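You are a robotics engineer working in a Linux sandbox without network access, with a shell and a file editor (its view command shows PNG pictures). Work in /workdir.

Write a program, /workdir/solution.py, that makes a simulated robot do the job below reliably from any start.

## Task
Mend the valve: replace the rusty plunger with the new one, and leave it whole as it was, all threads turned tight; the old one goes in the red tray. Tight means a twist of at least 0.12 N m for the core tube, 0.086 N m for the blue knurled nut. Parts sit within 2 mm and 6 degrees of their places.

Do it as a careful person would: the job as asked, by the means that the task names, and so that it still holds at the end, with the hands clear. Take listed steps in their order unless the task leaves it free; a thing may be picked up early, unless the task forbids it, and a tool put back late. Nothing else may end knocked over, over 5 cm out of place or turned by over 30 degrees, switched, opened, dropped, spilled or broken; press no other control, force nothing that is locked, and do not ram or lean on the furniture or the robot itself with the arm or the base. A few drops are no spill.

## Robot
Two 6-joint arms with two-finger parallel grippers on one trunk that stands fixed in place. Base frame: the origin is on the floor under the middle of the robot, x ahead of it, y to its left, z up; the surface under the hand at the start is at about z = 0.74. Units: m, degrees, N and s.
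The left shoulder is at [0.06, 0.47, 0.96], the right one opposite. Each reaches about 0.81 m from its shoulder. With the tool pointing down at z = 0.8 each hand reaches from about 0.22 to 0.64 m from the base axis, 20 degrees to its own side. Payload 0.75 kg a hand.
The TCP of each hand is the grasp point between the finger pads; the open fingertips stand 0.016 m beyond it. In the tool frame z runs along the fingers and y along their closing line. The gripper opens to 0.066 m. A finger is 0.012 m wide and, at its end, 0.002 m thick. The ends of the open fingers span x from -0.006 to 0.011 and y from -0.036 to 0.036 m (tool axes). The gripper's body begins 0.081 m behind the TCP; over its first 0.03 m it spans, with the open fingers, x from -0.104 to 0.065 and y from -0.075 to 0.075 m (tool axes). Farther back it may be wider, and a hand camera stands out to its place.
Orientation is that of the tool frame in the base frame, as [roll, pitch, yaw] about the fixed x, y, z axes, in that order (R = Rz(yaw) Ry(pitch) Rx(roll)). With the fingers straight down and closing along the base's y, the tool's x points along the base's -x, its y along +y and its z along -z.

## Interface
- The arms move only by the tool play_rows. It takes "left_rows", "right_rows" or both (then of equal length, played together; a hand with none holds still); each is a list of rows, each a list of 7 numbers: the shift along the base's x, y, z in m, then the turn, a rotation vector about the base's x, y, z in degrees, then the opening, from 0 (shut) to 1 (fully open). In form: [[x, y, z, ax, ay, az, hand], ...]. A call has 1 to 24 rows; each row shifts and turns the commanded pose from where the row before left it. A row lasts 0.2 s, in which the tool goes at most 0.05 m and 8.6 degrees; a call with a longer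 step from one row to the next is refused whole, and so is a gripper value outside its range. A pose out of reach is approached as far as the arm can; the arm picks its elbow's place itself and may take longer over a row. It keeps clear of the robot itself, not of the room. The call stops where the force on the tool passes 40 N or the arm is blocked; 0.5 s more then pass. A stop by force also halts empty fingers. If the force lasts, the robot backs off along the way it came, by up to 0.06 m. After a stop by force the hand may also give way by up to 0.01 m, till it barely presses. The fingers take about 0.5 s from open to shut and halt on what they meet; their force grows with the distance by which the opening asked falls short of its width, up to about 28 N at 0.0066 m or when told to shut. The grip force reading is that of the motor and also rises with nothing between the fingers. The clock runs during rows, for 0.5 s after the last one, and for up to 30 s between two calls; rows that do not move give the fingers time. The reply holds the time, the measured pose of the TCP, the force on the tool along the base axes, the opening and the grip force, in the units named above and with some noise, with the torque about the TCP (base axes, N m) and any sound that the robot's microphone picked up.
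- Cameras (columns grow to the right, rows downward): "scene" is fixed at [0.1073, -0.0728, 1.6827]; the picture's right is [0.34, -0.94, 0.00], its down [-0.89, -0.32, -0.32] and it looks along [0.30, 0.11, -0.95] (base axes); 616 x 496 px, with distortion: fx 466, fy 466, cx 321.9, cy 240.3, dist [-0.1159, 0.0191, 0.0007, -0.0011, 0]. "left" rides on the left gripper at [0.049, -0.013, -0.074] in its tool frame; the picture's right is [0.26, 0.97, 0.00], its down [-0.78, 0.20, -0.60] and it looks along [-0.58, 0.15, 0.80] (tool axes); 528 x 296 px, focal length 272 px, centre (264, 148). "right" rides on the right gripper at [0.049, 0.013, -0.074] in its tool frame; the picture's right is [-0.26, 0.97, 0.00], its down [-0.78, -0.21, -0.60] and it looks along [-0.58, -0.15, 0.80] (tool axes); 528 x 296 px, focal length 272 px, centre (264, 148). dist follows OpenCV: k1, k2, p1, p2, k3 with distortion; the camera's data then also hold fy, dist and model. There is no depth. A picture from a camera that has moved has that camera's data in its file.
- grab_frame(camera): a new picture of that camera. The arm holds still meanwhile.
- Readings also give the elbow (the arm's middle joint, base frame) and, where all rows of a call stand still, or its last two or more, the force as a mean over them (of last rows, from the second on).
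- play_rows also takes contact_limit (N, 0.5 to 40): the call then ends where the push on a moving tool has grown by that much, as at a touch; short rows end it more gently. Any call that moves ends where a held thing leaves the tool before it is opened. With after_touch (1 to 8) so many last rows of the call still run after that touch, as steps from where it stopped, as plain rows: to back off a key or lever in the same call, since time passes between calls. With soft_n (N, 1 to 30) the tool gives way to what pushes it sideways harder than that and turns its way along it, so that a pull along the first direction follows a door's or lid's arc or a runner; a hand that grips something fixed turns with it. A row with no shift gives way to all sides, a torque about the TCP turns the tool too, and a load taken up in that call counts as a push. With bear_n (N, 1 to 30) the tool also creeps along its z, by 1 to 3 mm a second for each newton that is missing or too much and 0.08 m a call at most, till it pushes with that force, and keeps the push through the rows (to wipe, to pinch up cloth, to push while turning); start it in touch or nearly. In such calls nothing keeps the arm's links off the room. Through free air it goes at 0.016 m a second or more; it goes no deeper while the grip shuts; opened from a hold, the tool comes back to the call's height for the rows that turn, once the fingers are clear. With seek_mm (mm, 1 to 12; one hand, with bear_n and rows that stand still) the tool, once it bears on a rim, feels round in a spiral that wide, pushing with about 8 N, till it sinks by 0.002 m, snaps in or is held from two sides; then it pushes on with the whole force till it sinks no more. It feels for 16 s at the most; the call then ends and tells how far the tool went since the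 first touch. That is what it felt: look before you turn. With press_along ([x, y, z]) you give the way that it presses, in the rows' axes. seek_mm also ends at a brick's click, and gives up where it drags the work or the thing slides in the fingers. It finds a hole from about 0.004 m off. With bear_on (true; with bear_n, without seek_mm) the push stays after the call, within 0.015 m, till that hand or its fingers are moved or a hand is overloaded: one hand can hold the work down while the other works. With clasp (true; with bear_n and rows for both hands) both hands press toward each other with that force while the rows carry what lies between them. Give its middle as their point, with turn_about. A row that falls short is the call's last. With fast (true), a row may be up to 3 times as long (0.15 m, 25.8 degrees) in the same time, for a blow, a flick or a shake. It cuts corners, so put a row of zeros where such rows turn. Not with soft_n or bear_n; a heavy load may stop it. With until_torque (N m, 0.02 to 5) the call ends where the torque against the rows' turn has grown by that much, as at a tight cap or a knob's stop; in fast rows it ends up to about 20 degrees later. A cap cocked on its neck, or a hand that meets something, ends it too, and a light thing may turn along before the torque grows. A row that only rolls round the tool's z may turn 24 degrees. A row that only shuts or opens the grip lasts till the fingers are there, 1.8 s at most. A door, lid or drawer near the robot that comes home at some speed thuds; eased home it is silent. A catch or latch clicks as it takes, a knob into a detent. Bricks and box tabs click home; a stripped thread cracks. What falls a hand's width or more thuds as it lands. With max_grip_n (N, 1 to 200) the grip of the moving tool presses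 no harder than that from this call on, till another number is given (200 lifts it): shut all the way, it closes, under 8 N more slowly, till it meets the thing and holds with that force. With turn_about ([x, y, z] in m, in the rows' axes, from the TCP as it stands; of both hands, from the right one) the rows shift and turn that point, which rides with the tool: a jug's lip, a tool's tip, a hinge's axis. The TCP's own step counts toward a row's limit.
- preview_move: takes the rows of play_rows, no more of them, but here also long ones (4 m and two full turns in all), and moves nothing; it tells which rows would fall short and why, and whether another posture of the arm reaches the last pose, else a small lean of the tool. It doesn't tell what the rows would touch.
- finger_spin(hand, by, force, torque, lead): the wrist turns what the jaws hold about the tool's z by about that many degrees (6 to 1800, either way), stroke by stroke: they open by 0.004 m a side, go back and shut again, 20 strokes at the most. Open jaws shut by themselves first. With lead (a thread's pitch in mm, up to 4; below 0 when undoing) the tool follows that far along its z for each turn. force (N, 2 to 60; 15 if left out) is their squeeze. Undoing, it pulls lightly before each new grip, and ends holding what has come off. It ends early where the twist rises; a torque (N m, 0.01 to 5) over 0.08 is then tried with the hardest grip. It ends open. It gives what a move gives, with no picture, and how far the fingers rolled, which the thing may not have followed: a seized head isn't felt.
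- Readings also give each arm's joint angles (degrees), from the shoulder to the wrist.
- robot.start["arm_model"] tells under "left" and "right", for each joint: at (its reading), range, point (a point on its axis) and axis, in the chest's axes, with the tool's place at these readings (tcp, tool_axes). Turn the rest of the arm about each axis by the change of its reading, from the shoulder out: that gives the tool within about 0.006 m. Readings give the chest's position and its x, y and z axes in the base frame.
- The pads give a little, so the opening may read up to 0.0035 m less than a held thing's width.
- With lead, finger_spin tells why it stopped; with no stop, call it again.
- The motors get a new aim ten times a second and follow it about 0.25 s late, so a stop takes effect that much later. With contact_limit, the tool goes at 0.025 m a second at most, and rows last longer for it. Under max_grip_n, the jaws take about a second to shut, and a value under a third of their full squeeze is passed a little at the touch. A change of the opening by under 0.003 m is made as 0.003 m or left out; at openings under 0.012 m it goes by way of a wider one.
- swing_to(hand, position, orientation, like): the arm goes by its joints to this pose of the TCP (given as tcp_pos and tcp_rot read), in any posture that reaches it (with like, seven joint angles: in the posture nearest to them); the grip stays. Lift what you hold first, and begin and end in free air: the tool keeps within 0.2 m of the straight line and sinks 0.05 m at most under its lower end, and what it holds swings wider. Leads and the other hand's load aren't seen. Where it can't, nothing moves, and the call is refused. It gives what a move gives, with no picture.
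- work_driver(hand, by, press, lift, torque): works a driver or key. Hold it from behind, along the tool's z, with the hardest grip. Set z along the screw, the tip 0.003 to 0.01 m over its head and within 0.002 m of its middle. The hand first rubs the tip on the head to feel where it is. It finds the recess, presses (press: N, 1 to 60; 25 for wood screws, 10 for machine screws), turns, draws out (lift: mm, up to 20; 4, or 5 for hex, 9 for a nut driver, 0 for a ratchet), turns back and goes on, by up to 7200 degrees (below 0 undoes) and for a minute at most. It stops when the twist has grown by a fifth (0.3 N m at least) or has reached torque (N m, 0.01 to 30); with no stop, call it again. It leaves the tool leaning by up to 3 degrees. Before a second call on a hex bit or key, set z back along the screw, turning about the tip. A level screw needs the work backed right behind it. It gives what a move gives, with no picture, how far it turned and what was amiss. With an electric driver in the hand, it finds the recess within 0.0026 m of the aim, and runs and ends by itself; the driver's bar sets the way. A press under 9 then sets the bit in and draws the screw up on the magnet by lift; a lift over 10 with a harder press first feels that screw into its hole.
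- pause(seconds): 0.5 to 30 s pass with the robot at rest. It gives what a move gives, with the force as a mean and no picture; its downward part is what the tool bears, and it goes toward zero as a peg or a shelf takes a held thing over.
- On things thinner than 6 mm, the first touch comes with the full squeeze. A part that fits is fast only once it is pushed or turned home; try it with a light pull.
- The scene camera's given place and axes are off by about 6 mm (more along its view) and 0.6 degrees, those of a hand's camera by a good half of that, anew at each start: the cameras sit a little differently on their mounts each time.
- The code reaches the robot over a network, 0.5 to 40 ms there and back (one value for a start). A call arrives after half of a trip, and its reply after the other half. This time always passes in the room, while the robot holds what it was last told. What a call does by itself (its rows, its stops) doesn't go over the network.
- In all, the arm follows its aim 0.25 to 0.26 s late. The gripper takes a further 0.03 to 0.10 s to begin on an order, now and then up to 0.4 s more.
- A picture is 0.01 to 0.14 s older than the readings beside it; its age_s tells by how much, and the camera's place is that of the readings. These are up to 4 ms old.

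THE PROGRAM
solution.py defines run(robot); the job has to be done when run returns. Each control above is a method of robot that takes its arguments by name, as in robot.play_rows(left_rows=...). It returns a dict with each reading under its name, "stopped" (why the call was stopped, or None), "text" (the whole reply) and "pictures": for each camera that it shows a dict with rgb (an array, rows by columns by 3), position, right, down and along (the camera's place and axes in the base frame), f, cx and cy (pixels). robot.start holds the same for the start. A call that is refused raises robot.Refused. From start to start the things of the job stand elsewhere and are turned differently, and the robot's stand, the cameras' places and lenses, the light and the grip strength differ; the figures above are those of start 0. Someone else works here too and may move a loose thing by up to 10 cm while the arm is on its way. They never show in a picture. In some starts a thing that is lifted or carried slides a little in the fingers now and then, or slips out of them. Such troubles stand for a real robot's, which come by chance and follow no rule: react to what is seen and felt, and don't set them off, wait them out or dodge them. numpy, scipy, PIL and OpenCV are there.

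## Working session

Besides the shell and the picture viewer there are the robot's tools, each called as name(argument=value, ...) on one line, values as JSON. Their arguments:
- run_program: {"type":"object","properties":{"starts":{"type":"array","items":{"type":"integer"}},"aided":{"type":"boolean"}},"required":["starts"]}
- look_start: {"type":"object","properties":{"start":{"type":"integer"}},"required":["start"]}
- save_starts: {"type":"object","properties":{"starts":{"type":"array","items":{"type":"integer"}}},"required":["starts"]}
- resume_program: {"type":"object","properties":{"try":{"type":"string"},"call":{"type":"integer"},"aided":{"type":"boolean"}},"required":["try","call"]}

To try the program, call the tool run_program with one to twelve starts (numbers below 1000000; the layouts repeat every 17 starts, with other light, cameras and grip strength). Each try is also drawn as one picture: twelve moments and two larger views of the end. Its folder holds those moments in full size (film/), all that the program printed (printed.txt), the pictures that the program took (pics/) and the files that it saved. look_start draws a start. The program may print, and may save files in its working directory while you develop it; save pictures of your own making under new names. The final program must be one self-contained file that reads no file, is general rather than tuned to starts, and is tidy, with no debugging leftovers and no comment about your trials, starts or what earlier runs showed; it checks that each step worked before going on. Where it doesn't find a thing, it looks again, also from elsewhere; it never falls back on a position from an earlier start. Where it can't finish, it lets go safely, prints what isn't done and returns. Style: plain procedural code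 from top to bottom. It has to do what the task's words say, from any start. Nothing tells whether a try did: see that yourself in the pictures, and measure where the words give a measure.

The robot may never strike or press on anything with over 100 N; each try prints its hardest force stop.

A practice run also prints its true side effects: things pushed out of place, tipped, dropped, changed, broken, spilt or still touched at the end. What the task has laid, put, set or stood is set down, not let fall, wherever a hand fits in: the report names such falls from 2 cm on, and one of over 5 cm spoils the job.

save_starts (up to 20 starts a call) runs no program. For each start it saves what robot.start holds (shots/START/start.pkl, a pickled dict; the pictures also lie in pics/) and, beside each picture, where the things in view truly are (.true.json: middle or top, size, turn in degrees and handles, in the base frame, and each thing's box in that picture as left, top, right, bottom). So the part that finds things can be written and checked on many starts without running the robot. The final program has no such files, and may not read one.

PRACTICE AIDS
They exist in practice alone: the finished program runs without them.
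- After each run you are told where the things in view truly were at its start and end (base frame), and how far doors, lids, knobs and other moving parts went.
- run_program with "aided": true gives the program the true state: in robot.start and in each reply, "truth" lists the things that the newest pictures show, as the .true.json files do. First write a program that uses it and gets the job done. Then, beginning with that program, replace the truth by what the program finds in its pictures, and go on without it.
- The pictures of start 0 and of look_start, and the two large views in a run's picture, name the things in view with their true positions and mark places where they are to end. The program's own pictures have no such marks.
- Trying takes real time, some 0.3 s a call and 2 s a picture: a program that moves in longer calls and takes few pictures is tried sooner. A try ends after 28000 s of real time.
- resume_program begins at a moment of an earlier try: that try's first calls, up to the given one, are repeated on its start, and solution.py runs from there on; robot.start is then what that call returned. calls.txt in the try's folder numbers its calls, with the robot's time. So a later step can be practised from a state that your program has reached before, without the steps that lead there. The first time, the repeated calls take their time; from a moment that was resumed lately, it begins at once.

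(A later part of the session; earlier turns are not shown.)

```bash
cd /workdir && ls && wc -l src/*.py && cat build.py && cat src/10_geometry.py src/15_models.py
```

```text
an1.py
an2.py
an3.py
ba0.pkl
ba0.py
build.py
cal.pkl
cases.pkl
dev.py
dev.txt
devlog.py
dv.py
e.py
fing.py
lg.sh
mkcases.py
mont.py
pics
runs
sb.sh
shots
solution.py
src
src_036
src_037
start0
sub.py
t1.py
t10.py
t11.py
t12.py
t13.py
t14.py
t15.py
t16.py
t17.py
t18.py
t19.py
t2.pkl
t2.py
t20.py
t21.py
t22.py
t23.py
t24.py
t25.py
t26.py
t27.py
t28.py
t29.py
t3.py
t30.py
t31.py
t32.py
t33.py
t34.py
t35.py
t36.py
t37.py
t38.py
t4.py
t5.py
t6.py
t7.py
t8.py
t9.py
tw.py
v
x1.py
x2.py
x3.py
x4.py
x5.py
x6.py
x7.py
x8.py
xc.py
  159 src/10_geometry.py
   60 src/15_models.py
  172 src/20_vision.py
  337 src/30_arm.py
  259 src/40_bench.py
  248 src/50_finding.py
  301 src/60_handling.py
  110 src/70_threads.py
  124 src/80_job.py
 1770 total
import glob,sys
s=''.join(open(f).read() for f in sorted(glob.glob('/workdir/src/[0-8]*.py')))
for f in sys.argv[1:]: s+='\n\n'+open(f).read()
open('/workdir/solution.py','w').write(s.rstrip()+'\n')
"""Mend the solenoid valve: strip it, bin the rusty plunger, fit the new one and rebuild it.

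Lengths are in m and angles in radians unless a name says otherwise. A pose is a 4 x 4 matrix.
"""
from types import SimpleNamespace

import cv2
import numpy as np
from scipy.optimize import least_squares
from scipy.spatial import ConvexHull
from scipy.spatial.transform import Rotation

MM = 0.001
DEG = np.pi / 180
X, Y, Z = np.eye(3)
TABLE = 0.74  # about; the valve's sightings refine it


class Setback(Exception):
    """A step has not worked, and has to be done afresh."""


# ---------------------------------------------------------------- poses

def unit(v):
    return v / np.maximum(np.linalg.norm(v, axis=-1, keepdims=True), 1e-12)


def pose(position=(0, 0, 0), turn=(0, 0, 0)):
    """The pose at a position, turned by a rotation vector or matrix."""
    result = np.eye(4)
    result[:3, :3] = turn if np.ndim(turn) == 2 else cv2.Rodrigues(np.array(turn, float))[0]
    result[:3, 3] = position
    return result


def inverse(frame):
    return pose(-frame[:3, :3].T @ frame[:3, 3], frame[:3, :3].T)


def place(frame, points):
    return np.asarray(points) @ frame[:3, :3].T + frame[:3, 3]


def nudged(frame, step):
    """The frame shifted by step[:3] and turned about its own origin by step[3:], in outer axes."""
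    return pose(frame[:3, 3] + step[:3], pose(turn=step[3:])[:3, :3] @ frame[:3, :3])


def shifted(frame, shift):
    return pose(frame[:3, 3] + shift, frame[:3, :3])


def step_between(start, end):
    """The step that nudges one pose into another."""
    turn = Rotation.from_matrix(end[:3, :3] @ start[:3, :3].T).as_rotvec()
    return np.r_[end[:3, 3] - start[:3, 3], turn]


def heading(vector):
    return np.arctan2(vector[1], vector[0])


def level(angle):
    return np.array([np.cos(angle), np.sin(angle), 0.0])


def wrapped(angle):
    return (angle + np.pi) % (2 * np.pi) - np.pi


# ---------------------------------------------------------------- solids

def polygon(across, sides=32):
    """A regular outline, given by its width across the flats; with many sides, a circle."""
    angles = (np.arange(sides) + 0.5) * 2 * np.pi / sides
    return np.c_[np.cos(angles), np.sin(angles)] * across / 2 / np.cos(np.pi / sides)


def rectangle(length, width, radius=0.0):
    corners = np.array([[1, 1], [-1, 1], [-1, -1], [1, -1]]) * [length / 2 - radius, width / 2 - radius]
    if not radius:
        return corners
    angles = (np.arange(4)[:, None] + np.linspace(0, 1, 6)) * np.pi / 2
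    return (corners[:, None] + radius * np.stack([np.cos(angles), np.sin(angles)], -1)).reshape(-1, 2)


def hull(points):
    """A convex solid that can hide things but has no edges to be fitted."""
    planes = np.unique(ConvexHull(points).equations.round(7), axis=0)
    return SimpleNamespace(corners=np.array(points), planes=planes, backdrop=False)


def prism(outline, bottom, top, frame=np.eye(4), bore=None, rims=(0, 1)):
    """A convex outline drawn out along z, in mm, with the rim of a bore on its ends."""
    outline, ends = np.array(outline) * MM, np.array([bottom, top]) * MM
    solid = hull(place(frame, [[*corner, z] for corner in outline for z in ends]))
    solid.outline, solid.ends, solid.frame, solid.rims = outline, ends, frame, rims
    solid.bore = bore
    return solid


def moved(solids, frame):
    """The solids, as things that hide others, at a pose."""
    back = inverse(frame)
    return [SimpleNamespace(corners=place(frame, solid.corners), planes=solid.planes @ back, backdrop=solid.backdrop)
            for solid in solids]


def hidden(points, eye, solids, margin):
    """Which points lie behind one of the solids, each grown by the margin."""
    covered = np.zeros(len(points), bool)
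    for solid in solids:
        start = solid.planes[:, :3] @ eye + solid.planes[:, 3] - margin
        slope = (points - eye) @ solid.planes[:, :3].T
        crossing = -start / np.where(abs(slope) < 1e-12, 1e-12, slope)
        enter = np.where(slope < 0, crossing, 0).max(1)
        leave = np.where(slope >= 0, crossing, 1).min(1)
        covered |= enter < np.minimum(leave, 1)
    return covered


def rim_samples(outline, spacing):
    """Points along an outline, with its direction and the number of the side at each."""
    sides = np.roll(outline, -1, 0) - outline
    lengths = np.linalg.norm(sides, axis=1)
    count = max(8, int(lengths.sum() / spacing))
    along = (np.arange(count) + 0.5) * lengths.sum() / count
    side = np.searchsorted(np.cumsum(lengths), along)
    part = (along - np.cumsum(lengths)[side]) / lengths[side] + 1
    return outline[side] + sides[side] * part[:, None], unit(sides)[side], side


def prism_edges(solid, eye, spacing):
    """Points and directions of the edges that a prism turns to the eye."""
    eye = place(inverse(solid.frame), eye)
    sides = unit(np.roll(solid.outline, -1, 0) - solid.outline)
    facing = ((eye[:2] - solid.outline) * np.c_[sides[:, 1], -sides[:, 0]]).sum(1) > 0
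    points, directions = [np.zeros((0, 3))], [np.zeros((0, 3))]
    for end in solid.rims:
        z = solid.ends[end]
        face_seen = (eye[2] > z) == bool(end)
        rim, tangent, side = rim_samples(solid.outline, spacing)
        rims = [(rim[facing[side] | face_seen], tangent[facing[side] | face_seen])]
        if face_seen and solid.bore is not None:
            rims.append(rim_samples(polygon(solid.bore * MM), spacing)[:2])
        for rim, tangent in rims:
            points.append(np.c_[rim, np.full(len(rim), z)])
            directions.append(np.c_[tangent, np.zeros(len(rim))])
    sharp = (sides * np.roll(sides, 1, 0)).sum(1) < 0.8
    before = np.roll(facing, 1)
    count = max(1, int(np.ptp(solid.ends) / spacing))
    heights = solid.ends[0] + (np.arange(count) + 0.5) * np.ptp(solid.ends) / count
    for corner in solid.outline[(facing != before) | (sharp & facing)]:
        points.append(np.c_[np.tile(corner, (count, 1)), heights])
        directions.append(np.tile(Z, (count, 1)))
    return place(solid.frame, np.concatenate(points)), np.concatenate(directions) @ solid.frame[:3, :3].T


# ---------------------------------------------------------------- the parts, each with its origin under its axis

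def port(side):
    frame = pose([0, 0, 30.5 * MM], Y * side * np.pi / 2)
    return [prism(polygon(26, 6), 25, 38, frame, rims=[0]), prism(polygon(30, 6), 38, 54, frame),
            prism(polygon(22), 54, 60, frame)]


def backdrop(solids):
    """Mark solids as ones that other things may rest on and show against."""
    for solid in solids:
        solid.backdrop = True
    return solids


def tray():
    """The tray's outlines, which are solid only in its floor, and its four walls."""
    outlines = [prism(rectangle(100, 76, 10), 0, 24), prism(rectangle(94, 70, 7), 23.8, 24, rims=[1])]
    for outline in outlines:
        outline.planes = prism(rectangle(98, 74, 10), 0, 4).planes
    walls = [rectangle(2.5, 62) + [side * 48.5, 0] for side in (1, -1)]
    walls += [rectangle(86, 2.5) + [0, side * 36.5] for side in (1, -1)]
    return backdrop(outlines + [hull(prism(wall, 0, 23.5).corners) for wall in walls])


PLATE = backdrop([prism(rectangle(140, 80), 0, 7.5)])
BODY = ([prism(rectangle(50, 46, 6), 8, 62, bore=27.5)] + PLATE + port(1) + port(-1)
        + [prism(polygon(8.5), 8, 10.7, pose([x * MM, y * MM, 0]), rims=[1]) for x in (-59, 59) for y in (-29, 29)])
NUT = [prism(polygon(26.9), 1, 13.2, bore=10.4)]
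COIL = [prism(rectangle(38.5, 38.5, 7), 0, 39, bore=19), prism(rectangle(7, 26) + [22.5, 0], 7.5, 34),
        prism(rectangle(24, 23) + [0, 20], 19.2, 19.3, pose(turn=X * np.pi / 2), rims=[1])]  # body, connector, label
TUBE = [prism(polygon(17.6), 18, 56), prism(polygon(9.8), 56, 66.7, rims=[1]), prism(polygon(36, 6), 7, 18),
        prism(polygon(26), 0, 6.8, rims=[0])]
SPRING = [prism(polygon(12.1), 0, 16, bore=9.2)]
PLUNGER = [prism(polygon(13.5), 11.4, 37.7), prism(polygon(8.6), 37.8, 44.6, rims=[1]), prism(polygon(13.5), 0, 11.4)]
TRAY = tray()
HOLDER = [prism(rectangle(48, 48), 0, 4), prism(polygon(27), 4, 19, bore=14.5)]
PLATFORM = hull([[x, y, z] for x in (-0.2, 0.185) for y in (-0.62, 0.62) for z in (0.78, 0.85)])  # the arms' own base


def stacked(solids, frame):
    """The solids of a part as they sit at a pose in another part's frame."""
    return [prism(s.outline / MM, *(s.ends / MM), frame @ s.frame, s.bore, s.rims) for s in solids]


def finger(side, opening, shape=(3.6, 5.0, 0.35, 0.095, 0.2, 0.45, 0.0)):
    """One finger in the tool's frame, with the three edges of its outline round the tip."""
    middle, half, far_x, far_y, near_x, near_y, thick = shape
    flip, out = np.array([1, side, 1]) * MM, np.array([0, opening / 2 / MM, 0])
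    far, near = np.array([middle - half, 0, 16]), np.array([middle + half, thick, 16])
    up_far, up_near = np.array([-far_x, far_y, -1]), np.array([near_x, near_y, -1])
    solid = hull((np.array([far, near, near + [0, 0.5, 0], far + 75 * up_far, far + 75 * up_far + [0, 22, 0],
                            near + 75 * up_near, near + 75 * up_near * [1, 0.2, 1]]) + out) * flip)
    lines = [(far + 3 * up_far, far + 36 * up_far, 18), (near + 2 * up_near, near + 24 * up_near, 18),
             (0.8 * far + 0.2 * near, 0.2 * far + 0.8 * near, 8)]
    solid.wires = (np.concatenate([(np.linspace(a, b, n) + out) * flip for a, b, n in lines]),
                   np.concatenate([np.tile(unit((b - a) * flip), (n, 1)) for a, b, n in lines]))
    return solid
```

```bash
cd /workdir && cat src/20_vision.py
```

```text
# ---------------------------------------------------------------- fitting solids to pictures

EDGE_STEP = 14.0  # the step in colour that counts as half an edge


def project(view, points):
    """Pixel positions of points; those behind the camera land far outside the picture."""
    local = place(inverse(view.camera), points)
    flat = local[..., :2] / np.maximum(local[..., 2:], 1e-3)
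    return flat * view.focal + view.centre


def sight_lines(view, pixels):
    flat = (np.asarray(pixels, float) - view.centre) / view.focal
    return unit(np.concatenate([flat, np.ones_like(flat[..., :1])], -1) @ view.camera[:3, :3].T)


def on_plane(view, pixels, height):
    """Where the sight lines of pixels meet a level plane."""
    lines, eye = sight_lines(view, pixels), view.camera[:3, 3]
    return eye + lines * (height - eye[2]) / np.minimum(lines[..., 2:], -1e-3)


def in_picture(view, pixels, border=3):
    size = np.array(view.image.shape[1::-1])
    return np.all((pixels >= border) & (pixels <= size - 1 - border), axis=-1)


def sample(image, pixels):
    """The image at a two-dimensional array of pixel positions."""
    return cv2.remap(image, pixels.astype(np.float32), None, cv2.INTER_LINEAR, borderMode=cv2.BORDER_REPLICATE)


def visible_edges(view, solids, frame, spacing_px=4):
    """Edge points of a model that show in a view: in the model's frame, as pixels, and their pixel normals."""
    eye = place(inverse(frame), view.camera[:3, 3])
    spacing = spacing_px * np.linalg.norm(eye - solids[0].corners.mean(0)) / view.focal
    edges = [prism_edges(solid, eye, spacing) for solid in solids if hasattr(solid, "outline")]
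    edges += [solid.wires for solid in solids if hasattr(solid, "wires")]
    points, directions = (np.concatenate(part) for part in zip(*edges))
    pixels = project(view, place(frame, points))
    tangent = unit(project(view, place(frame, points + 1e-4 * directions)) - pixels)
    seen = in_picture(view, pixels) & ~hidden(points, eye, solids, -0.2 * MM)
    seen &= ~hidden(place(frame, points), view.camera[:3, 3], view.blockers, 0.4 * MM)
    return points[seen], pixels[seen], np.c_[-tangent[:, 1], tangent[:, 0]][seen]


def edge_peaks(view, pixels, normals, reach):
    """Offsets and strengths (0 to 1) of the colour edges that cross each normal."""
    offsets = np.arange(-reach - 1.5, reach + 1.6, 0.5)
    lines = pixels[:, None] + normals[:, None] * offsets[:, None]
    aside = np.c_[normals[:, 1], -normals[:, 0]][:, None]
    profile = sum(sample(view.image, lines + k * aside) for k in (-1, 0, 1)) / 3
    slope = np.linalg.norm(profile[:, 3:] - profile[:, :-3], axis=2)
    left, middle, right = slope[:, :-2], slope[:, 1:-1], slope[:, 2:]
    fine = 0.25 * (left - right) / np.minimum(left - 2 * middle + right, -1e-6)
    strength = np.where((middle > left) & (middle >= right), middle ** 2 / (middle ** 2 + EDGE_STEP ** 2), 0)
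    return offsets[2:-3] + 0.25 + np.clip(fine, -0.5, 0.5), strength


def pixel_rates(view, points, normals, origin):
    """How each point's pixel moves along its normal with a step of the model about its origin."""
    local = place(inverse(view.camera), points)
    rate = np.c_[normals, -(normals * local[:, :2]).sum(1) / local[:, 2]] * view.focal / local[:, 2:]
    rate = rate @ view.camera[:3, :3].T
    return np.c_[rate, np.cross(points - origin, rate)]


def fit(views, solids, frame, spread, reach=4.0):
    """Draw a model onto the edges in the views, from a first pose that may be off by the spread (six numbers).

    Gives the pose, the share of the edges that were found, and the information matrix of the pose.
    """
    first, prior = frame, np.diag(1 / np.square(spread))
    for width in np.geomspace(reach, 0.7, 7):
        information, pull, found = np.zeros((6, 6)), np.zeros(6), [np.zeros(0)]
        for view in views:
            points, pixels, normals = visible_edges(view, solids, frame)
            if len(points) < 4:
                continue
            offsets, strength = edge_peaks(view, pixels, normals, 2.5 * width)
            weights = strength * np.exp(-0.5 * (offsets / width) ** 2)
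            total = weights.sum(1)
            trust = total / (total + 0.25) / (1 + width ** 2)
            rates = pixel_rates(view, place(frame, points), normals, frame[:3, 3])
            information += (rates.T * trust) @ rates
            pull += rates.T @ (trust * (weights * offsets).sum(1) / np.maximum(total, 1e-9))
            found.append(weights.max(1))
        frame = nudged(frame, 1.3 * np.linalg.solve(information + prior, pull - prior @ step_between(first, frame)))
    found = np.concatenate(found)
    return SimpleNamespace(pose=frame, score=found.sum() / max(len(found), 40), information=information,
                           count=len(found))


def edge_maps(view):
    """For eight directions, how strongly the picture has an edge across that direction near each pixel."""
    if view.maps is None:
        smooth = cv2.GaussianBlur(view.image, (0, 0), 0.8)
        across, down = (cv2.Sobel(smooth, -1, *order) / 4 for order in ((1, 0), (0, 1)))
        slopes = [np.linalg.norm(across * np.cos(a) + down * np.sin(a), axis=2) for a in np.arange(8) * np.pi / 8]
        maps = [np.maximum(slopes[k] - 1.5 * slopes[(k + 4) % 8], 0) for k in range(8)]
        view.maps = np.array([cv2.GaussianBlur(m ** 2 / (m ** 2 + EDGE_STEP ** 2), (0, 0), 1.2) for m in maps],
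                             np.float32)
    return view.maps


def best_shift(view, solids, frame, reach):
    """Slide a model's edges over the picture: the best score, and the pixel shift that gives it."""
    _, pixels, normals = visible_edges(view, solids, frame)
    maps = np.pad(edge_maps(view), ((0, 0), (reach, reach), (reach, reach)))
    bins = np.round(np.arctan2(normals[:, 1], normals[:, 0]) / (np.pi / 8)).astype(int) % 8
    size = 2 * reach + 1
    total = np.zeros((size, size))
    for k, (column, row) in zip(bins, np.round(pixels).astype(int)):
        total += maps[k, row:row + size, column:column + size]
    row, column = np.unravel_index(total.argmax(), total.shape)
    return total.max() / max(len(pixels), 20), np.array([column, row]) - reach


def search(view, solids, frames, reach, slide_level=False):
    """Each of the poses, slid across the view to where it suits best: (score, pose) pairs, the best first."""
    results = []
    for frame in frames:
        score, shift = best_shift(view, solids, frame, reach)
        middle = place(frame, solids[0].corners.mean(0))
        pixel, eye = project(view, middle) + shift, view.camera[:3, 3]
        if slide_level:
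            there = on_plane(view, pixel, middle[2])
        else:
            there = eye + sight_lines(view, pixel) * np.linalg.norm(middle - eye)
        results.append((score, shifted(frame, there - middle)))
    return sorted(results, key=lambda result: -result[0])


def match(view, solids, frames, reach, spread, slide_level=True):
    """Search from several poses and fit the most promising: the best fit."""
    guesses = [frame for _, frame in search(view, solids, frames, reach, slide_level)[:3]]
    rough = max((fit([view], solids, guess, spread, 5) for guess in guesses), key=lambda found: found.score)
    return fit([view], solids, rough.pose, np.array(spread) / 2, 2.5)


def colours(view):
    """For each pixel, as logarithms: red and blue against green, lightness, and lightness against the surroundings."""
    if view.colours is None:
        red, green, blue = np.moveaxis(np.log(cv2.GaussianBlur(view.image, (0, 0), 1.0) + 8), 2, 0)
        around = np.log(cv2.medianBlur(view.image[..., 1].astype(np.uint8), 31) + np.float32(8))
        view.colours = np.dstack([red - green, blue - green, green, green - around])
    return view.colours


def filled_red(image):
    """The picture's redness with narrow gaps filled, which leaves a spring's outline without its many turns."""
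    disc = cv2.getStructuringElement(cv2.MORPH_ELLIPSE, (9, 9))
    return np.dstack([cv2.morphologyEx(image[..., 0] - image[..., 1], cv2.MORPH_CLOSE, disc)] * 3)


def silhouette(view, solids, grow=0):
    """The pixels that placed solids cover, grown by some pixels."""
    mask = np.zeros(view.image.shape[:2], np.uint8)
    for solid in solids:
        if (place(inverse(view.camera), solid.corners)[:, 2] > 2 * MM).all():
            outline = np.clip(project(view, solid.corners), -5000, 5000).round().astype(np.int32)
            cv2.fillConvexPoly(mask, cv2.convexHull(outline), 1)
    return cv2.dilate(mask, np.ones((2 * grow + 1, 2 * grow + 1))) > 0


def patches(mask, gap):
    """The areas and middles of a mask's patches, rid of specks and joined over gaps, the largest first."""
    mask = cv2.morphologyEx(mask.astype(np.uint8), cv2.MORPH_OPEN, np.ones((3, 3)))
    mask = cv2.morphologyEx(mask, cv2.MORPH_CLOSE, np.ones((gap, gap)))
    _, _, stats, middles = cv2.connectedComponentsWithStats(mask)
    return sorted(zip(stats[1:, cv2.CC_STAT_AREA], middles[1:]), key=lambda patch: -patch[0])
```

```bash
cd /workdir && cat src/30_arm.py src/40_bench.py
```

```text
# ---------------------------------------------------------------- the arms

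JOINTS = [0, 1, 3, 4, 5, 6]
FULL_OPENING = 0.066
WRIST = 0.2  # from the TCP back to where the wrist's axes meet
REACH = 0.587  # from the shoulder to the wrist, with the elbow well bent
FULL_REACH = 0.591  # and with it as straight as it can be while the hand is still steady
STICKING = np.array([0.33, 0.62, 0.55, 0.12, 0.15, 0.25]) * DEG  # how far friction lets each joint trail its aim
SAG = np.array([0, -0.9, -0.65, 0, 0, 0]) * DEG  # and how far the arm's weight does


def new_arm(robot, hand):
    start = robot.start
    model = start["arm_model"][hand]
    chest = pose(start["chest position"], np.array(start["chest axes"]).T)
    arm = SimpleNamespace(
        robot=robot, hand=hand, zero=np.radians(model["at"])[JOINTS], limits=np.radians(model["range"])[JOINTS],
        axes=unit(np.array(model["axis"])[JOINTS] @ chest[:3, :3].T),
        points=place(chest, np.array(model["point"])[JOINTS]),
        rest=chest @ pose(model["tcp"], Rotation.from_matrix(np.array(model["tool_axes"]).T).as_matrix()),
        errors=np.zeros(6), grip=1.0, fingers_mount=None)
    note(arm, start)
    arm.aim = arm.joints + SAG
    arm.mount = arm.given_mount = inverse(arm.read) @ camera_pose(start["pictures"][hand])
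    return arm


def forward(arm, joints):
    """The tool's pose at joint angles, and its rates of shift and turn with each joint."""
    frame, axes, points = np.eye(4), [], []
    for axis, point, angle in zip(arm.axes, arm.points, joints - arm.zero):
        axes.append(frame[:3, :3] @ axis)
        points.append(place(frame, point))
        turn = cv2.Rodrigues(axis * angle)[0]
        frame = frame @ pose(point - turn @ point, turn)
    tool = frame @ arm.rest
    return tool, np.r_[np.cross(axes, tool[:3, 3] - np.array(points)).T, np.array(axes).T]


def backward(arm, tool, joints):
    """Joint angles near the given ones that bring the tool to a pose, and by how far they miss it."""
    weight = np.array([1, 1, 1, 0.2, 0.2, 0.2])
    for _ in range(40):
        there, rates = forward(arm, joints)
        miss, rates = step_between(there, tool) * weight, rates * weight[:, None]
        if np.linalg.norm(miss) < 1e-5:
            break
        step = np.linalg.solve(rates.T @ rates + (1e-6 + 0.1 * miss @ miss) * np.eye(6), rates.T @ miss)
        joints = np.clip(joints + step, *arm.limits.T)
    return joints, np.linalg.norm(miss)


def true_tool(arm, joints, read, errors):
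    return forward(arm, joints + errors)[0] @ inverse(forward(arm, joints)[0]) @ read


def note(arm, reply):
    """Take in the readings of a reply."""
    hand = arm.hand
    turn = Rotation.from_euler("xyz", reply[hand + "_tcp_rot"], degrees=True).as_matrix()
    arm.reply, arm.read = reply, pose(reply[hand + "_tcp_pos"], turn)
    arm.joints = backward(arm, arm.read, np.radians(reply[hand + "_joint angles"])[JOINTS])[0]
    arm.tool = true_tool(arm, arm.joints, arm.read, arm.errors)
    arm.opening = reply[hand + "_opening"]
    return reply


def drive(arm, aims, still=1, turn_limit=8.5 * DEG, **options):
    """Take the motors' aim through a list of joint angles, then let the arm come to rest."""
    poses = [forward(arm, joints)[0] for joints in [arm.aim, *aims]]
    steps = []
    for step in (step_between(*pair) for pair in zip(poses, poses[1:])):
        parts = int(max(np.linalg.norm(step[:3]) / 0.045, np.linalg.norm(step[3:]) / turn_limit)) + 1
        steps += [step / parts] * parts
    steps += [np.zeros(6)] * still
    rows = [[*step[:3], *np.degrees(step[3:]), arm.grip] for step in steps]
    for first in range(0, len(rows), 24):
        reply = note(arm, arm.robot.play_rows(**{arm.hand + "_rows": rows[first:first + 24]}, **options))
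        if reply["stopped"]:
            arm.aim = arm.joints
            raise Setback(reply["stopped"])
    arm.aim = [arm.aim, *aims][-1]
    return reply


def lag(arm):
    """How far each joint's aim is ahead of it, beyond what the arm's weight asks."""
    return arm.aim - SAG - arm.joints


def learn_aim(arm):
    """The robot doesn't tell the motors' aim, whose place drifts. In free air it can't lead the joints by much."""
    rates = np.linalg.inv(forward(arm, arm.aim)[1]) * np.repeat([3 * MM, 0.07 * DEG], 3)
    most = np.maximum(STICKING, 0.22 * DEG)
    gain = rates @ rates.T @ np.linalg.inv(rates @ rates.T + np.diag(most ** 2))
    for _ in range(6):
        arm.aim = arm.aim - gain @ (lag(arm) - np.clip(lag(arm), -most, most))


def led(ahead, change):
    """The lead that gets joints over their friction when they are to move by a change."""
    way = np.sign(change)
    return ahead + way * np.clip(0.85 * STICKING - way * ahead, 0, 3 * abs(change))


def nudge(arm, aim):
    """Make a small change of aim. The robot ignores such a change unless it comes with a larger one: a twist."""
    return drive(arm, [aim + np.eye(6)[5] * 6 * DEG * np.sign(-aim[5] or 1), aim])


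def stretch(arm, tool):
    """How far the wrist is from the shoulder."""
    return np.linalg.norm(place(tool, -Z * WRIST) - arm.points[1])


def in_reach(arm, tool, point=np.zeros(3), reach=REACH):
    """The pose, leaned outward about a point of the tool just so far that the wrist is within reach."""
    pivot = place(tool, point)
    axis = np.cross(level(heading(pivot - arm.points[1])), Z)
    leans = np.arange(0, 50, 0.1)[:, None] * DEG
    wrists = pivot + Rotation.from_rotvec(axis * leans).apply(place(tool, -Z * WRIST) - pivot)
    enough = np.r_[np.linalg.norm(wrists[:-1] - arm.points[1], axis=1) <= reach, True]
    return pose(pivot, axis * leans[enough.argmax()]) @ pose(-pivot) @ tool


def posture(arm, tool):
    """The joint angles that give a true pose of the tool, and by how far they miss it."""
    joints = arm.joints + arm.errors
    for _ in range(2):
        sideways = forward(arm, joints)[0][:3, :3].T @ tool[:3, 0]
        joints[5] = wrapped(joints[5] - heading(sideways))
        joints, miss = backward(arm, tool, joints)
    return joints, miss


def move(arm, tool, speed=0.03, still=1, free=True):
    """Go straight to a true pose of the tool, through free air or not; the speed is the way for each row."""
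    joints, ahead, aims = arm.joints + arm.errors, lag(arm), []
    first, spin = joints[5], posture(arm, tool)[0][5] - joints[5]
    unspun = tool @ pose(turn=Z * spin)
    step = step_between(arm.tool, unspun)
    count = int(max(np.linalg.norm(step[:3]) / speed, (np.linalg.norm(step[3:]) + abs(spin)) / (6 * DEG))) + 1
    for share in np.arange(1, count + 1) / count:
        before, waypoint = joints, in_reach(arm, nudged(arm.tool, step * share), reach=FULL_REACH + 2 * MM)
        joints = backward(arm, waypoint, np.r_[joints[:5], first])[0]
        joints[5] = first + spin * share
        ahead = led(ahead, joints - before)
        aims.append(joints - arm.errors + SAG + ahead)
    small = np.linalg.norm(step[:3]) < 3 * MM and count == 1
    if small:
        nudge(arm, aims[0])
    else:
        drive(arm, aims, still)
    if free:
        learn_aim(arm)


def wrist_swing(arm, tool, point, sideways=True):
    """The change of the wrist's joints alone, which hardly stick, that sets the heading and a point of the tool right."""
    rates = forward(arm, arm.joints + arm.errors)[1][:, 3:]
    lever = arm.tool[:3, :3] @ point
    across = (rates[:3] + np.cross(rates[3:].T, lever).T)[:2]
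    miss = np.r_[(place(tool, point) - place(arm.tool, point))[:2] * sideways, 0.2 * step_between(arm.tool, tool)[5]]
    return np.r_[0, 0, 0, np.linalg.lstsq(np.r_[across, 0.2 * rates[5:]], miss, rcond=0.05)[0]]


def settle(arm, tool, point=np.zeros(3), within=0.5 * MM, height=1.0 * MM, tries=14):
    """Move to a pose and correct until a point of the tool is at its place."""
    for _ in range(tries):
        miss = place(tool, point) - place(arm.tool, point)
        sideways, turn = np.linalg.norm(miss[:2]), np.linalg.norm(step_between(arm.tool, tool)[3:])
        if sideways > 4 * MM or turn > 1.5 * DEG:
            move(arm, tool)
        elif abs(miss[2]) > height:
            change = np.eye(6)[1] * miss[2] / forward(arm, arm.joints)[1][2, 1]  # the shoulder alone
            nudge(arm, arm.joints + SAG + led(lag(arm), change) + change + wrist_swing(arm, tool, point))
            learn_aim(arm)
        elif sideways > within:
            nudge(arm, arm.aim + wrist_swing(arm, tool, point))
        else:
            return True
    return False


def force(arm):
    """The force on the tool, friction included."""
    return np.array(arm.reply[arm.hand + "_contact_force"])


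def creep(arm, tool, point, rise, went, steer=True):
    """Go a small step up or down, while the wrist keeps a point of the tool in line with its place at a pose.

    Takes how far the joints went in the step before, and gives how far in this one.
    """
    joints, pivot = arm.joints + arm.errors, place(arm.tool, point)
    alongside = in_reach(arm, shifted(tool, Z * (pivot - place(tool, point))), point, FULL_REACH)
    tilt = step_between(arm.tool, alongside)[3:] * [1, 1, 0]
    righting = unit(tilt) * np.clip(np.linalg.norm(tilt) - 0.8 * DEG, 0, 0.4 * DEG)
    change = backward(arm, pose(pivot + Z * rise, righting) @ pose(-pivot) @ arm.tool, joints)[0] - joints
    ahead = np.where(went * change > 0.3 * change ** 2, lag(arm), led(lag(arm), change))  # no lead once under way
    ahead[3:] = np.clip(lag(arm)[3:], -0.4 * DEG, 0.4 * DEG)  # the wrist gives way to a bore
    nudge(arm, arm.joints + SAG + ahead + change + 0.8 * wrist_swing(arm, tool, point, steer))
    return arm.joints + arm.errors - joints


def lower(arm, tool, point=np.zeros(3), careful=0.0, guided=0.0, press=4.0):
    """Lower the tool to a pose, a point of it kept over its place, until it is there or something bears it.

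    From `careful` above the pose it goes in fine steps; from `guided` above it, a bore steers it and may rub.
    Gives how far above the pose it has stopped.
    """
    free, borne, went = [], 0, np.zeros(6)
    for _ in range(70):
        *aside, gap = place(arm.tool, point) - place(tool, point)
        if gap < 0.5 * MM or borne >= 2 or free and np.linalg.norm(force(arm) - free[0]) > 18:
            break
        drop = np.clip((gap - careful) / 2, 1.2 * MM, 6 * MM) if gap > guided else np.clip(gap / 4, 1.2 * MM, 3 * MM)
        if np.linalg.norm(aside) > 0.9 * MM and guided < gap < careful + 3 * MM and not borne:
            drop *= 0.3
        went = creep(arm, tool, point, -min(gap, drop), went, gap > guided)
        if gap > careful or len(free) < 2:
            free.append(force(arm))
        bearing = force(arm)[2] - min(np.median(free[-5:], axis=0)[2], free[0][2] + 3)
        borne = borne + 1 if bearing > press * (1.6 if gap < guided else 1) else 0
    return gap


def draw_up(arm, start, point, height):
    """Raise the tool to a height over a pose, a point of it kept over its place."""
    went = np.zeros(6)
    for _ in range(int(height / MM)):
        if arm.tool[2, 3] < start[2, 3] + height:
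            went = creep(arm, start, point, 3 * MM, went)


def roll(arm, angle, rise=0.0, rate=20 * DEG, **options):
    """Turn the last joint alone, anticlockwise as seen from above, while the tool rises."""
    count = int(abs(angle) / rate) + 1
    risen = backward(arm, shifted(forward(arm, arm.aim)[0], Z * rise), arm.aim)[0] - arm.aim
    return drive(arm, [arm.aim + (risen + np.eye(6)[5] * angle) * k / count for k in range(1, count + 1)],
                 turn_limit=23 * DEG, **options)


def set_jaws(arm, width, **options):
    arm.grip = float(np.clip(width / FULL_OPENING, 0, 1))
    return drive(arm, [], 2, **options)


def let_go(arm, width):
    """Take the strain off the arm, so that it stays where it is, and open the jaws."""
    nudge(arm, arm.joints + SAG)
    set_jaws(arm, width)


def pointing(position, yaw, lean=0.0):
    """A tool pose with the camera looking along the yaw and the fingers leaning that way from straight down."""
    return pose(position, Z * yaw) @ pose(turn=Y * (np.pi - lean))


# ---------------------------------------------------------------- the hand cameras

def camera_pose(picture):
    axes = np.c_[picture["right"], picture["down"], picture["along"]]
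    return pose(picture["position"], Rotation.from_matrix(axes).as_matrix())


def fingers(opening):
    return [finger(1, opening), finger(-1, opening)]


def placed(arm, view):
    """Put a view's camera where it truly was, by all that is known of the arm."""
    view.tool = true_tool(arm, view.joints, view.read, arm.errors)
    view.camera = view.tool @ arm.mount
    view.blockers = view.fingers = moved(fingers(view.opening), view.tool)
    return view


def look(arm):
    """A picture from the hand's camera."""
    picture = arm.robot.grab_frame(camera=arm.hand)["pictures"][arm.hand]
    arm.read = camera_pose(picture) @ inverse(arm.given_mount)
    arm.joints = backward(arm, arm.read, arm.joints)[0]
    arm.tool = true_tool(arm, arm.joints, arm.read, arm.errors)
    return placed(arm, SimpleNamespace(
        image=picture["rgb"].astype(np.float32), focal=picture["f"], maps=None, colours=None,
        centre=np.array([picture["cx"], picture["cy"]]) - 0.5, joints=arm.joints, read=arm.read, opening=arm.opening))


def eyeing(arm, point, yaw, distance):
    """A pose within reach from which the camera sees a point between the fingertips."""
    tool = pointing([0, 0, 0], yaw)
    seen = place(arm.mount, unit(np.array([0, -0.13, 1])) * distance)
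    return in_reach(arm, shifted(tool, point - place(tool, seen)), seen)


def find_mount(arm, view):
    """Find how the camera sits on the hand from the outline of the open fingers."""
    local = SimpleNamespace(**{**vars(view), "camera": arm.mount, "blockers": []})
    model = fingers(arm.opening)
    guesses = search(local, model, [pose(arm.mount[:3, 2] * depth) for depth in np.arange(-14, 15, 2) * MM], 45)
    found = fit([local], model, guesses[0][1], [4 * MM] * 3 + [0.3 * DEG] * 3, 3)
    if found.score > 0.65:
        arm.mount = arm.fingers_mount = inverse(found.pose) @ arm.mount
        placed(arm, view)


def sighting(view, found):
    """Where a picture showed the valve, in the camera's own frame, and how surely."""
    turn = np.kron(np.eye(2), view.camera[:3, :3])
    spread = 0.3 * np.linalg.inv(found.information + np.eye(6)) + np.diag([0.15 * MM] * 3 + [0.06 * DEG] * 3) ** 2
    return SimpleNamespace(view=view, valve=inverse(view.camera) @ found.pose,
                           weight=np.linalg.inv(np.linalg.cholesky(turn.T @ spread @ turn)))


def calibrate(arm, sightings, valve):
    """Work out the errors of the joints and of the camera's mount from sightings of the valve. Gives its pose."""
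    prior = np.r_[[1 * DEG] * 3, [2.5 * DEG] * 3, [0.3 * MM] * 3, [0.25 * DEG] * 3, 0.05, 0.05, 2 * MM, 0.2]

    def unpack(values):
        errors, mount, (x, y, z, yaw) = np.split(values * prior, [6, 12])
        there = pose([valve[0, 3] + x, valve[1, 3] + y, TABLE + z], Z * (heading(valve[:3, 0]) + yaw))
        return errors, nudged(pose(), mount) @ arm.fingers_mount, there

    def misses(values):
        errors, mount, there = unpack(values)
        rows = []
        for seen in sightings:
            camera = true_tool(arm, seen.view.joints, seen.view.read, errors) @ mount
            rows.append(seen.weight @ step_between(seen.valve, inverse(camera) @ there))
        rows = np.concatenate(rows)
        return np.r_[values, rows / (1 + rows ** 2 / 16) ** 0.25]

    first = np.r_[arm.errors / prior[:6], np.zeros(10)]
    arm.errors, arm.mount, valve = unpack(least_squares(misses, first, xtol=1e-3, ftol=1e-4).x)
    note(arm, arm.reply)
    return valve
# ---------------------------------------------------------------- what is known of the bench

CELL = 5 * MM


def new_thing(name, solids, colour, **more):
    """A loose thing.

    `colour` tells its pixels by their redness, blueness and lightness against the table's. `period` is the turn about
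    its axis after which it looks the same again, and `rests` are the turns, in degrees, with which it can lie still.
    """
    corners = np.concatenate([solid.corners for solid in solids] + [np.zeros((1, 3))])
    thing = SimpleNamespace(name=name, solids=solids, colour=colour, corners=corners, height=corners[:, 2].max(),
                            period=0, rests=[0 * X], seat=None, seated=False, pose=None, last_seen=None)
    vars(thing).update(more)
    return thing


def new_part(name, solids, colour, seat, entry, guided, slack, width, tip, **more):
    """A part of the valve.

    In mm: the height of its seat; how far above that it first meets the valve, from where a bore guides it, and from
    where it finds its own way; its width between the fingers, and how high up the fingertips take it.
    """
    usual = dict(seat=pose(Z * seat * MM), entry=entry * MM, guided=guided * MM, slack=slack * MM, width=width * MM,
                 tip=tip * MM, rests=[0 * X, 90 * Y], squeeze=200, thread=None, spin=0.0, seated=True, fitted=False)
    return new_thing(name, solids, colour, **{**usual, **more})


def new_thread(length, width, tip, twist):
    """In mm: its length, and the width and height of the grip that turns it. The twist to reach, in N m."""
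    return SimpleNamespace(length=length * MM, width=width * MM, tip=tip * MM, twist=twist, out=0.0, idle=[0.08])


def new_job(robot):
    def reddish(red, blue, light):
        return (red > 0.18) & (blue < 0)

    def steel(red, blue, light):
        return (red < 0.22) & (abs(blue) < 0.2)

    job = SimpleNamespace(
        arm=new_arm(robot, "left"), valve=None, held=None, hold=None,
        nut=new_part("nut", NUT, lambda red, blue, light: blue > 0.1, 113, 11, 0, 11.5, 28, 3,
                     thread=new_thread(9, 28, 3.8, 0.14)),
        coil=new_part("coil", COIL, lambda red, blue, light: light < -0.4, 74, 50, 35, 16, 38.5, 9,
                      period=360 * DEG, rests=[0 * X, -90 * Y, 180 * Y, 90 * X, -90 * X]),
        tube=new_part("core tube", TUBE, lambda red, blue, light: blue < 0.15, 56, 41, 21, 7, 17.6, 28,
                      period=60 * DEG, rests=[0 * X, 103.6 * Y], thread=new_thread(4.3, 36, 9, 0.3)),
        spring=new_part("spring", SPRING, reddish, 80, 8, 4, 4, 12.1, 4.5, squeeze=10),
        old=new_part("rusty plunger", PLUNGER, reddish, 42, 16, 10, 7, 13.9, 24),
        new=new_part("new plunger", PLUNGER, steel, 42, 16, 10, 7, 13.9, 24, seated=False,
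                     rests=[0 * X, 90 * Y, 180 * Y]),
        tray=new_thing("red tray", TRAY, lambda red, blue, light: red > 0.3, period=180 * DEG),
        holder=new_thing("plunger holder", HOLDER, steel, period=90 * DEG))
    job.things = [job.nut, job.coil, job.tube, job.spring, job.old, job.new, job.tray, job.holder]
    return job


def table(job):
    return job.valve[2, 3]


def middle(thing, frame):
    return place(frame, Z * thing.height / 2)


def upright(frame):
    return frame[2, 2] > 0.94


def outward(job, point):
    """The heading from the shoulder to a point."""
    return heading(point - job.arm.points[1])


def seat_of(thing, valve):
    """Where a part sits in a valve, as far as it is turned and screwed on."""
    out = np.clip(thing.thread.out, 0, thing.thread.length) if thing.thread else 0
    return valve @ thing.seat @ pose(Z * out, Z * thing.spin)


def whereabouts(job, thing):
    return seat_of(thing, job.valve) if thing.seated else thing.pose


def standing_about(job, but=None):
    """The solids of the valve's body and of all things that rest at known places, but one."""
    things = [thing for thing in job.things if thing is not but and whereabouts(job, thing) is not None]
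    return moved(BODY, job.valve) + [solid for thing in things for solid in moved(thing.solids, whereabouts(job, thing))]


def view_for(job, thing, view):
    """The view, with all that may hide the thing as its blockers."""
    view.blockers = view.fingers + standing_about(job, thing)
    if job.held is not None and job.held is not thing:
        view.blockers += moved(job.held.solids, view.tool @ job.hold)
    return view


def distance_to(solids, points):
    """At least how far points are from the nearest of some solids; inside one, below zero."""
    return np.min([(points @ solid.planes[:, :3].T + solid.planes[:, 3]).max(-1) for solid in solids], axis=0)


def within(frame, point, half_size):
    """Whether a point is over a rectangle, in mm, round a thing's middle."""
    return frame is not None and np.all(abs(place(inverse(frame), point)[:2]) < np.array(half_size) * MM)


def floor_under(job, point):
    """The height of what a thing would rest on there: the valve's plate, the tray, the holder or the table."""
    if within(job.valve, point, [70, 40]):
        return table(job) + 7.5 * MM
    return table(job) + 4 * MM * (within(job.tray.pose, point, [47, 35]) or within(job.holder.pose, point, [24, 24]))


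def table_like(job, colour):
    """Where colours are the table's; in shadow it is darker and greener."""
    red, blue, light = np.moveaxis(colour[..., :3] - job.table_colour, -1, 0)
    return (red < 0.04) & (red > -0.18) & (abs(blue) < 0.06) & (light > -0.9)


def map_table(job, views):
    """Work out from the views which cells round the valve are bare table."""
    steps = np.arange(-0.45, 0.45, CELL)
    job.cells = job.valve[:3, 3] + np.stack(np.meshgrid(steps, steps, [0], indexing="ij"), -1)[:, :, 0]
    near = np.linalg.norm(job.cells - job.valve[:3, 3], axis=2) < 0.15
    seen, shown = [], []
    for view in views:
        pixels = project(view, job.cells)
        covered = silhouette(view, view_for(job, None, view).blockers, 3).astype(np.float32)
        seen.append(in_picture(view, pixels) & (sample(covered, pixels) == 0))
        shown.append(sample(colours(view), pixels))
    seen, shown = np.array(seen), np.array(shown)
    job.table_colour = np.median(shown[seen & near], axis=0)[:3]
    bare = (seen & table_like(job, shown)).sum(0) > 0.35 * seen.sum(0)
    bare |= distance_to(standing_about(job), job.cells + Z * 4 * MM) < 10 * MM
    labels = cv2.connectedComponents(cv2.morphologyEx(bare.astype(np.uint8), cv2.MORPH_OPEN, np.ones((7, 7))))[1]
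    job.bare = labels == np.bincount(labels[near & (labels > 0)]).argmax()
    clutter = ~job.bare & (job.cells[..., 0] > PLATFORM.corners[:, 0].max() + 0.03)
    job.into_clutter = spread_from(clutter) - spread_from(~clutter)


def spread_from(mask):
    """How far each cell of a mask is from its edge."""
    return cv2.distanceTransform(mask.astype(np.uint8), cv2.DIST_L2, 5) * CELL


def at_cells(job, values, points):
    index = np.round((points[..., :2] - job.cells[0, 0, :2]) / CELL).astype(int).clip(0, len(values) - 1)
    return values[index[..., 0], index[..., 1]]


def hand_points(opening):
    """Points on the outside of the fingers, the gripper's body and the wrist, in the tool's frame."""
    points = [[x, side * (opening / 2 / MM + y), 16 - up] for side in (1, -1) for up in (0, 6, 14, 25, 38, 52, 70)
              for x in (-1.4 - 0.35 * up, 8.6 + 0.2 * up) for y in (0, 2 + 0.4 * up)]
    points += [[x, y, z] for x in np.linspace(-104, 65, 9) for y in np.linspace(-75, 75, 7) for z in (-81, -111)]
    points += [[*corner, z] for corner in polygon(90, 8) for z in (-150, -190, -230)]
    return np.array(points) * MM


def crowding(job, tool, local, but=None):
    """How badly points of the hand lack room at a pose: 0 with ample room, 1 where one touches something.

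    Whatever isn't bare table is taken as a hill that rises steeply from its edge.
    """
    points, wanted = place(tool, local), 4 * MM + 0.25 * (16 * MM - local[:, 2]).clip(0, 0.1)
    height = points[:, 2] - table(job)
    hill = np.maximum(np.maximum(height - 0.02, 0) / 2.5 - at_cells(job, job.into_clutter, points), height - 0.3)
    room = np.minimum(distance_to(standing_about(job, but) + [PLATFORM], points), hill)
    return max(np.max(1 - np.minimum(room, 3 * height) / wanted), 0)


def awkwardness(job, tool, local, but=None, wrist=0.0):
    """The cost of a pose of the hand; over 4 it is out of the question. `wrist` is the last joint's preferred angle."""
    arm = job.arm
    joints, miss = posture(arm, tool)
    to_limits = np.minimum(joints - arm.limits[:, 0], arm.limits[:, 1] - joints)[[0, 1, 3, 4, 5]].min()
    return (4 * crowding(job, tool, local, but) ** 2 + 200 * (max(stretch(arm, tool) - REACH, 0) + miss)
            + 20 * max(10 * DEG - to_limits, 0) + 8 * max(30 * DEG - joints[4], 0) + 0.3 * abs(joints[5] - wrist))


def free_spots(job):
    """Places on the table with room for a part and the hand, the best first and well apart."""
    from_valve = np.linalg.norm(job.cells - job.valve[:3, 3], axis=2)
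    from_shoulder = np.linalg.norm((job.cells - job.arm.points[1])[..., :2], axis=2)
    room = np.min([spread_from(job.bare) - 0.01, distance_to(standing_about(job), job.cells + Z * 4 * MM) - 0.01,
                   from_valve - 0.085, job.cells[..., 0] - PLATFORM.corners[:, 0].max() - 0.04,
                   0.6 - from_shoulder, from_shoulder - 0.22], axis=0)
    merit, spots = np.minimum(room, 0.05) + 0.3 * np.minimum(spread_from(job.bare), 0.1) - 0.1 * from_valve, []
    for _ in range(6):
        spots.append(job.cells[np.unravel_index(merit.argmax(), merit.shape)])
        merit[np.linalg.norm(job.cells - spots[-1], axis=2) < 0.05] = -1
    return spots


# ---------------------------------------------------------------- getting about

def load_points(job):
    """Points on the outside of the hand and of what it holds."""
    if job.held is None:
        return hand_points(FULL_OPENING)
    return np.r_[hand_points(job.arm.opening), place(job.hold, job.held.corners)]


def above(job, tool, height):
    """The pose, raised if need be till the hand and its load are at a height."""
    return shifted(tool, Z * max(height - place(tool, load_points(job))[:, 2].min(), 0))


def aloft(job, tool):
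    """The pose, raised till the hand and its load pass over everything."""
    tops = [solid.corners[:, 2].max() for solid in standing_about(job)]
    return above(job, tool, max(table(job) + 0.07, *tops) + 0.018)


def travel(job, tool):
    """Go up, across and down to a pose."""
    for stop in (aloft(job, job.arm.tool), aloft(job, tool), tool):
        if np.linalg.norm(step_between(job.arm.tool, stop)) > 3 * MM:
            move(job.arm, stop)


def view_from(job, tool):
    """A view from a pose, with empty fingers wide open."""
    if job.held is None and job.arm.grip < 1:
        travel(job, aloft(job, job.arm.tool))
        set_jaws(job.arm, FULL_OPENING)
    travel(job, tool)
    return look(job.arm)


def viewpoints(job, point, distance, count, but=None):
    """Poses with room for the hand from which the camera sees a point, from well different sides."""
    arm, yaws = job.arm, np.arange(-150, 151, 30) * DEG
    tools = [eyeing(arm, point, outward(job, point) + yaw, distance) for yaw in yaws]
    costs = np.array([awkwardness(job, tool, load_points(job)) + 2 * hidden(
        point[None], (tool @ arm.mount)[:3, 3], standing_about(job, but), 0)[0] for tool in tools])
    chosen = []
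    while len(chosen) < count and costs.min() < 4:
        chosen.append(costs.argmin())
        costs += 1.5 * np.exp(-(wrapped(yaws - yaws[chosen[-1]]) / (60 * DEG)) ** 2)
        costs[chosen[-1]] = np.inf
    return [tools[k] for k in sorted(chosen)]


def vantage(job, tool, point, but=None):
    """A pose from which the camera sees a point: the given one, drawn back a little if need be, or else another."""
    for back in (0, 0.03, 0.06):
        drawn = in_reach(job.arm, shifted(tool, level(heading(tool[:3, 0])) * back), reach=FULL_REACH)
        camera = drawn @ job.arm.mount
        _, down, along = place(inverse(camera), point)
        if down > -0.47 * along and not hidden(point[None], camera[:3, 3], standing_about(job, but), 0)[0]:
            return drawn
    return (viewpoints(job, point, 0.2, 1, but) + [tool])[0]
```

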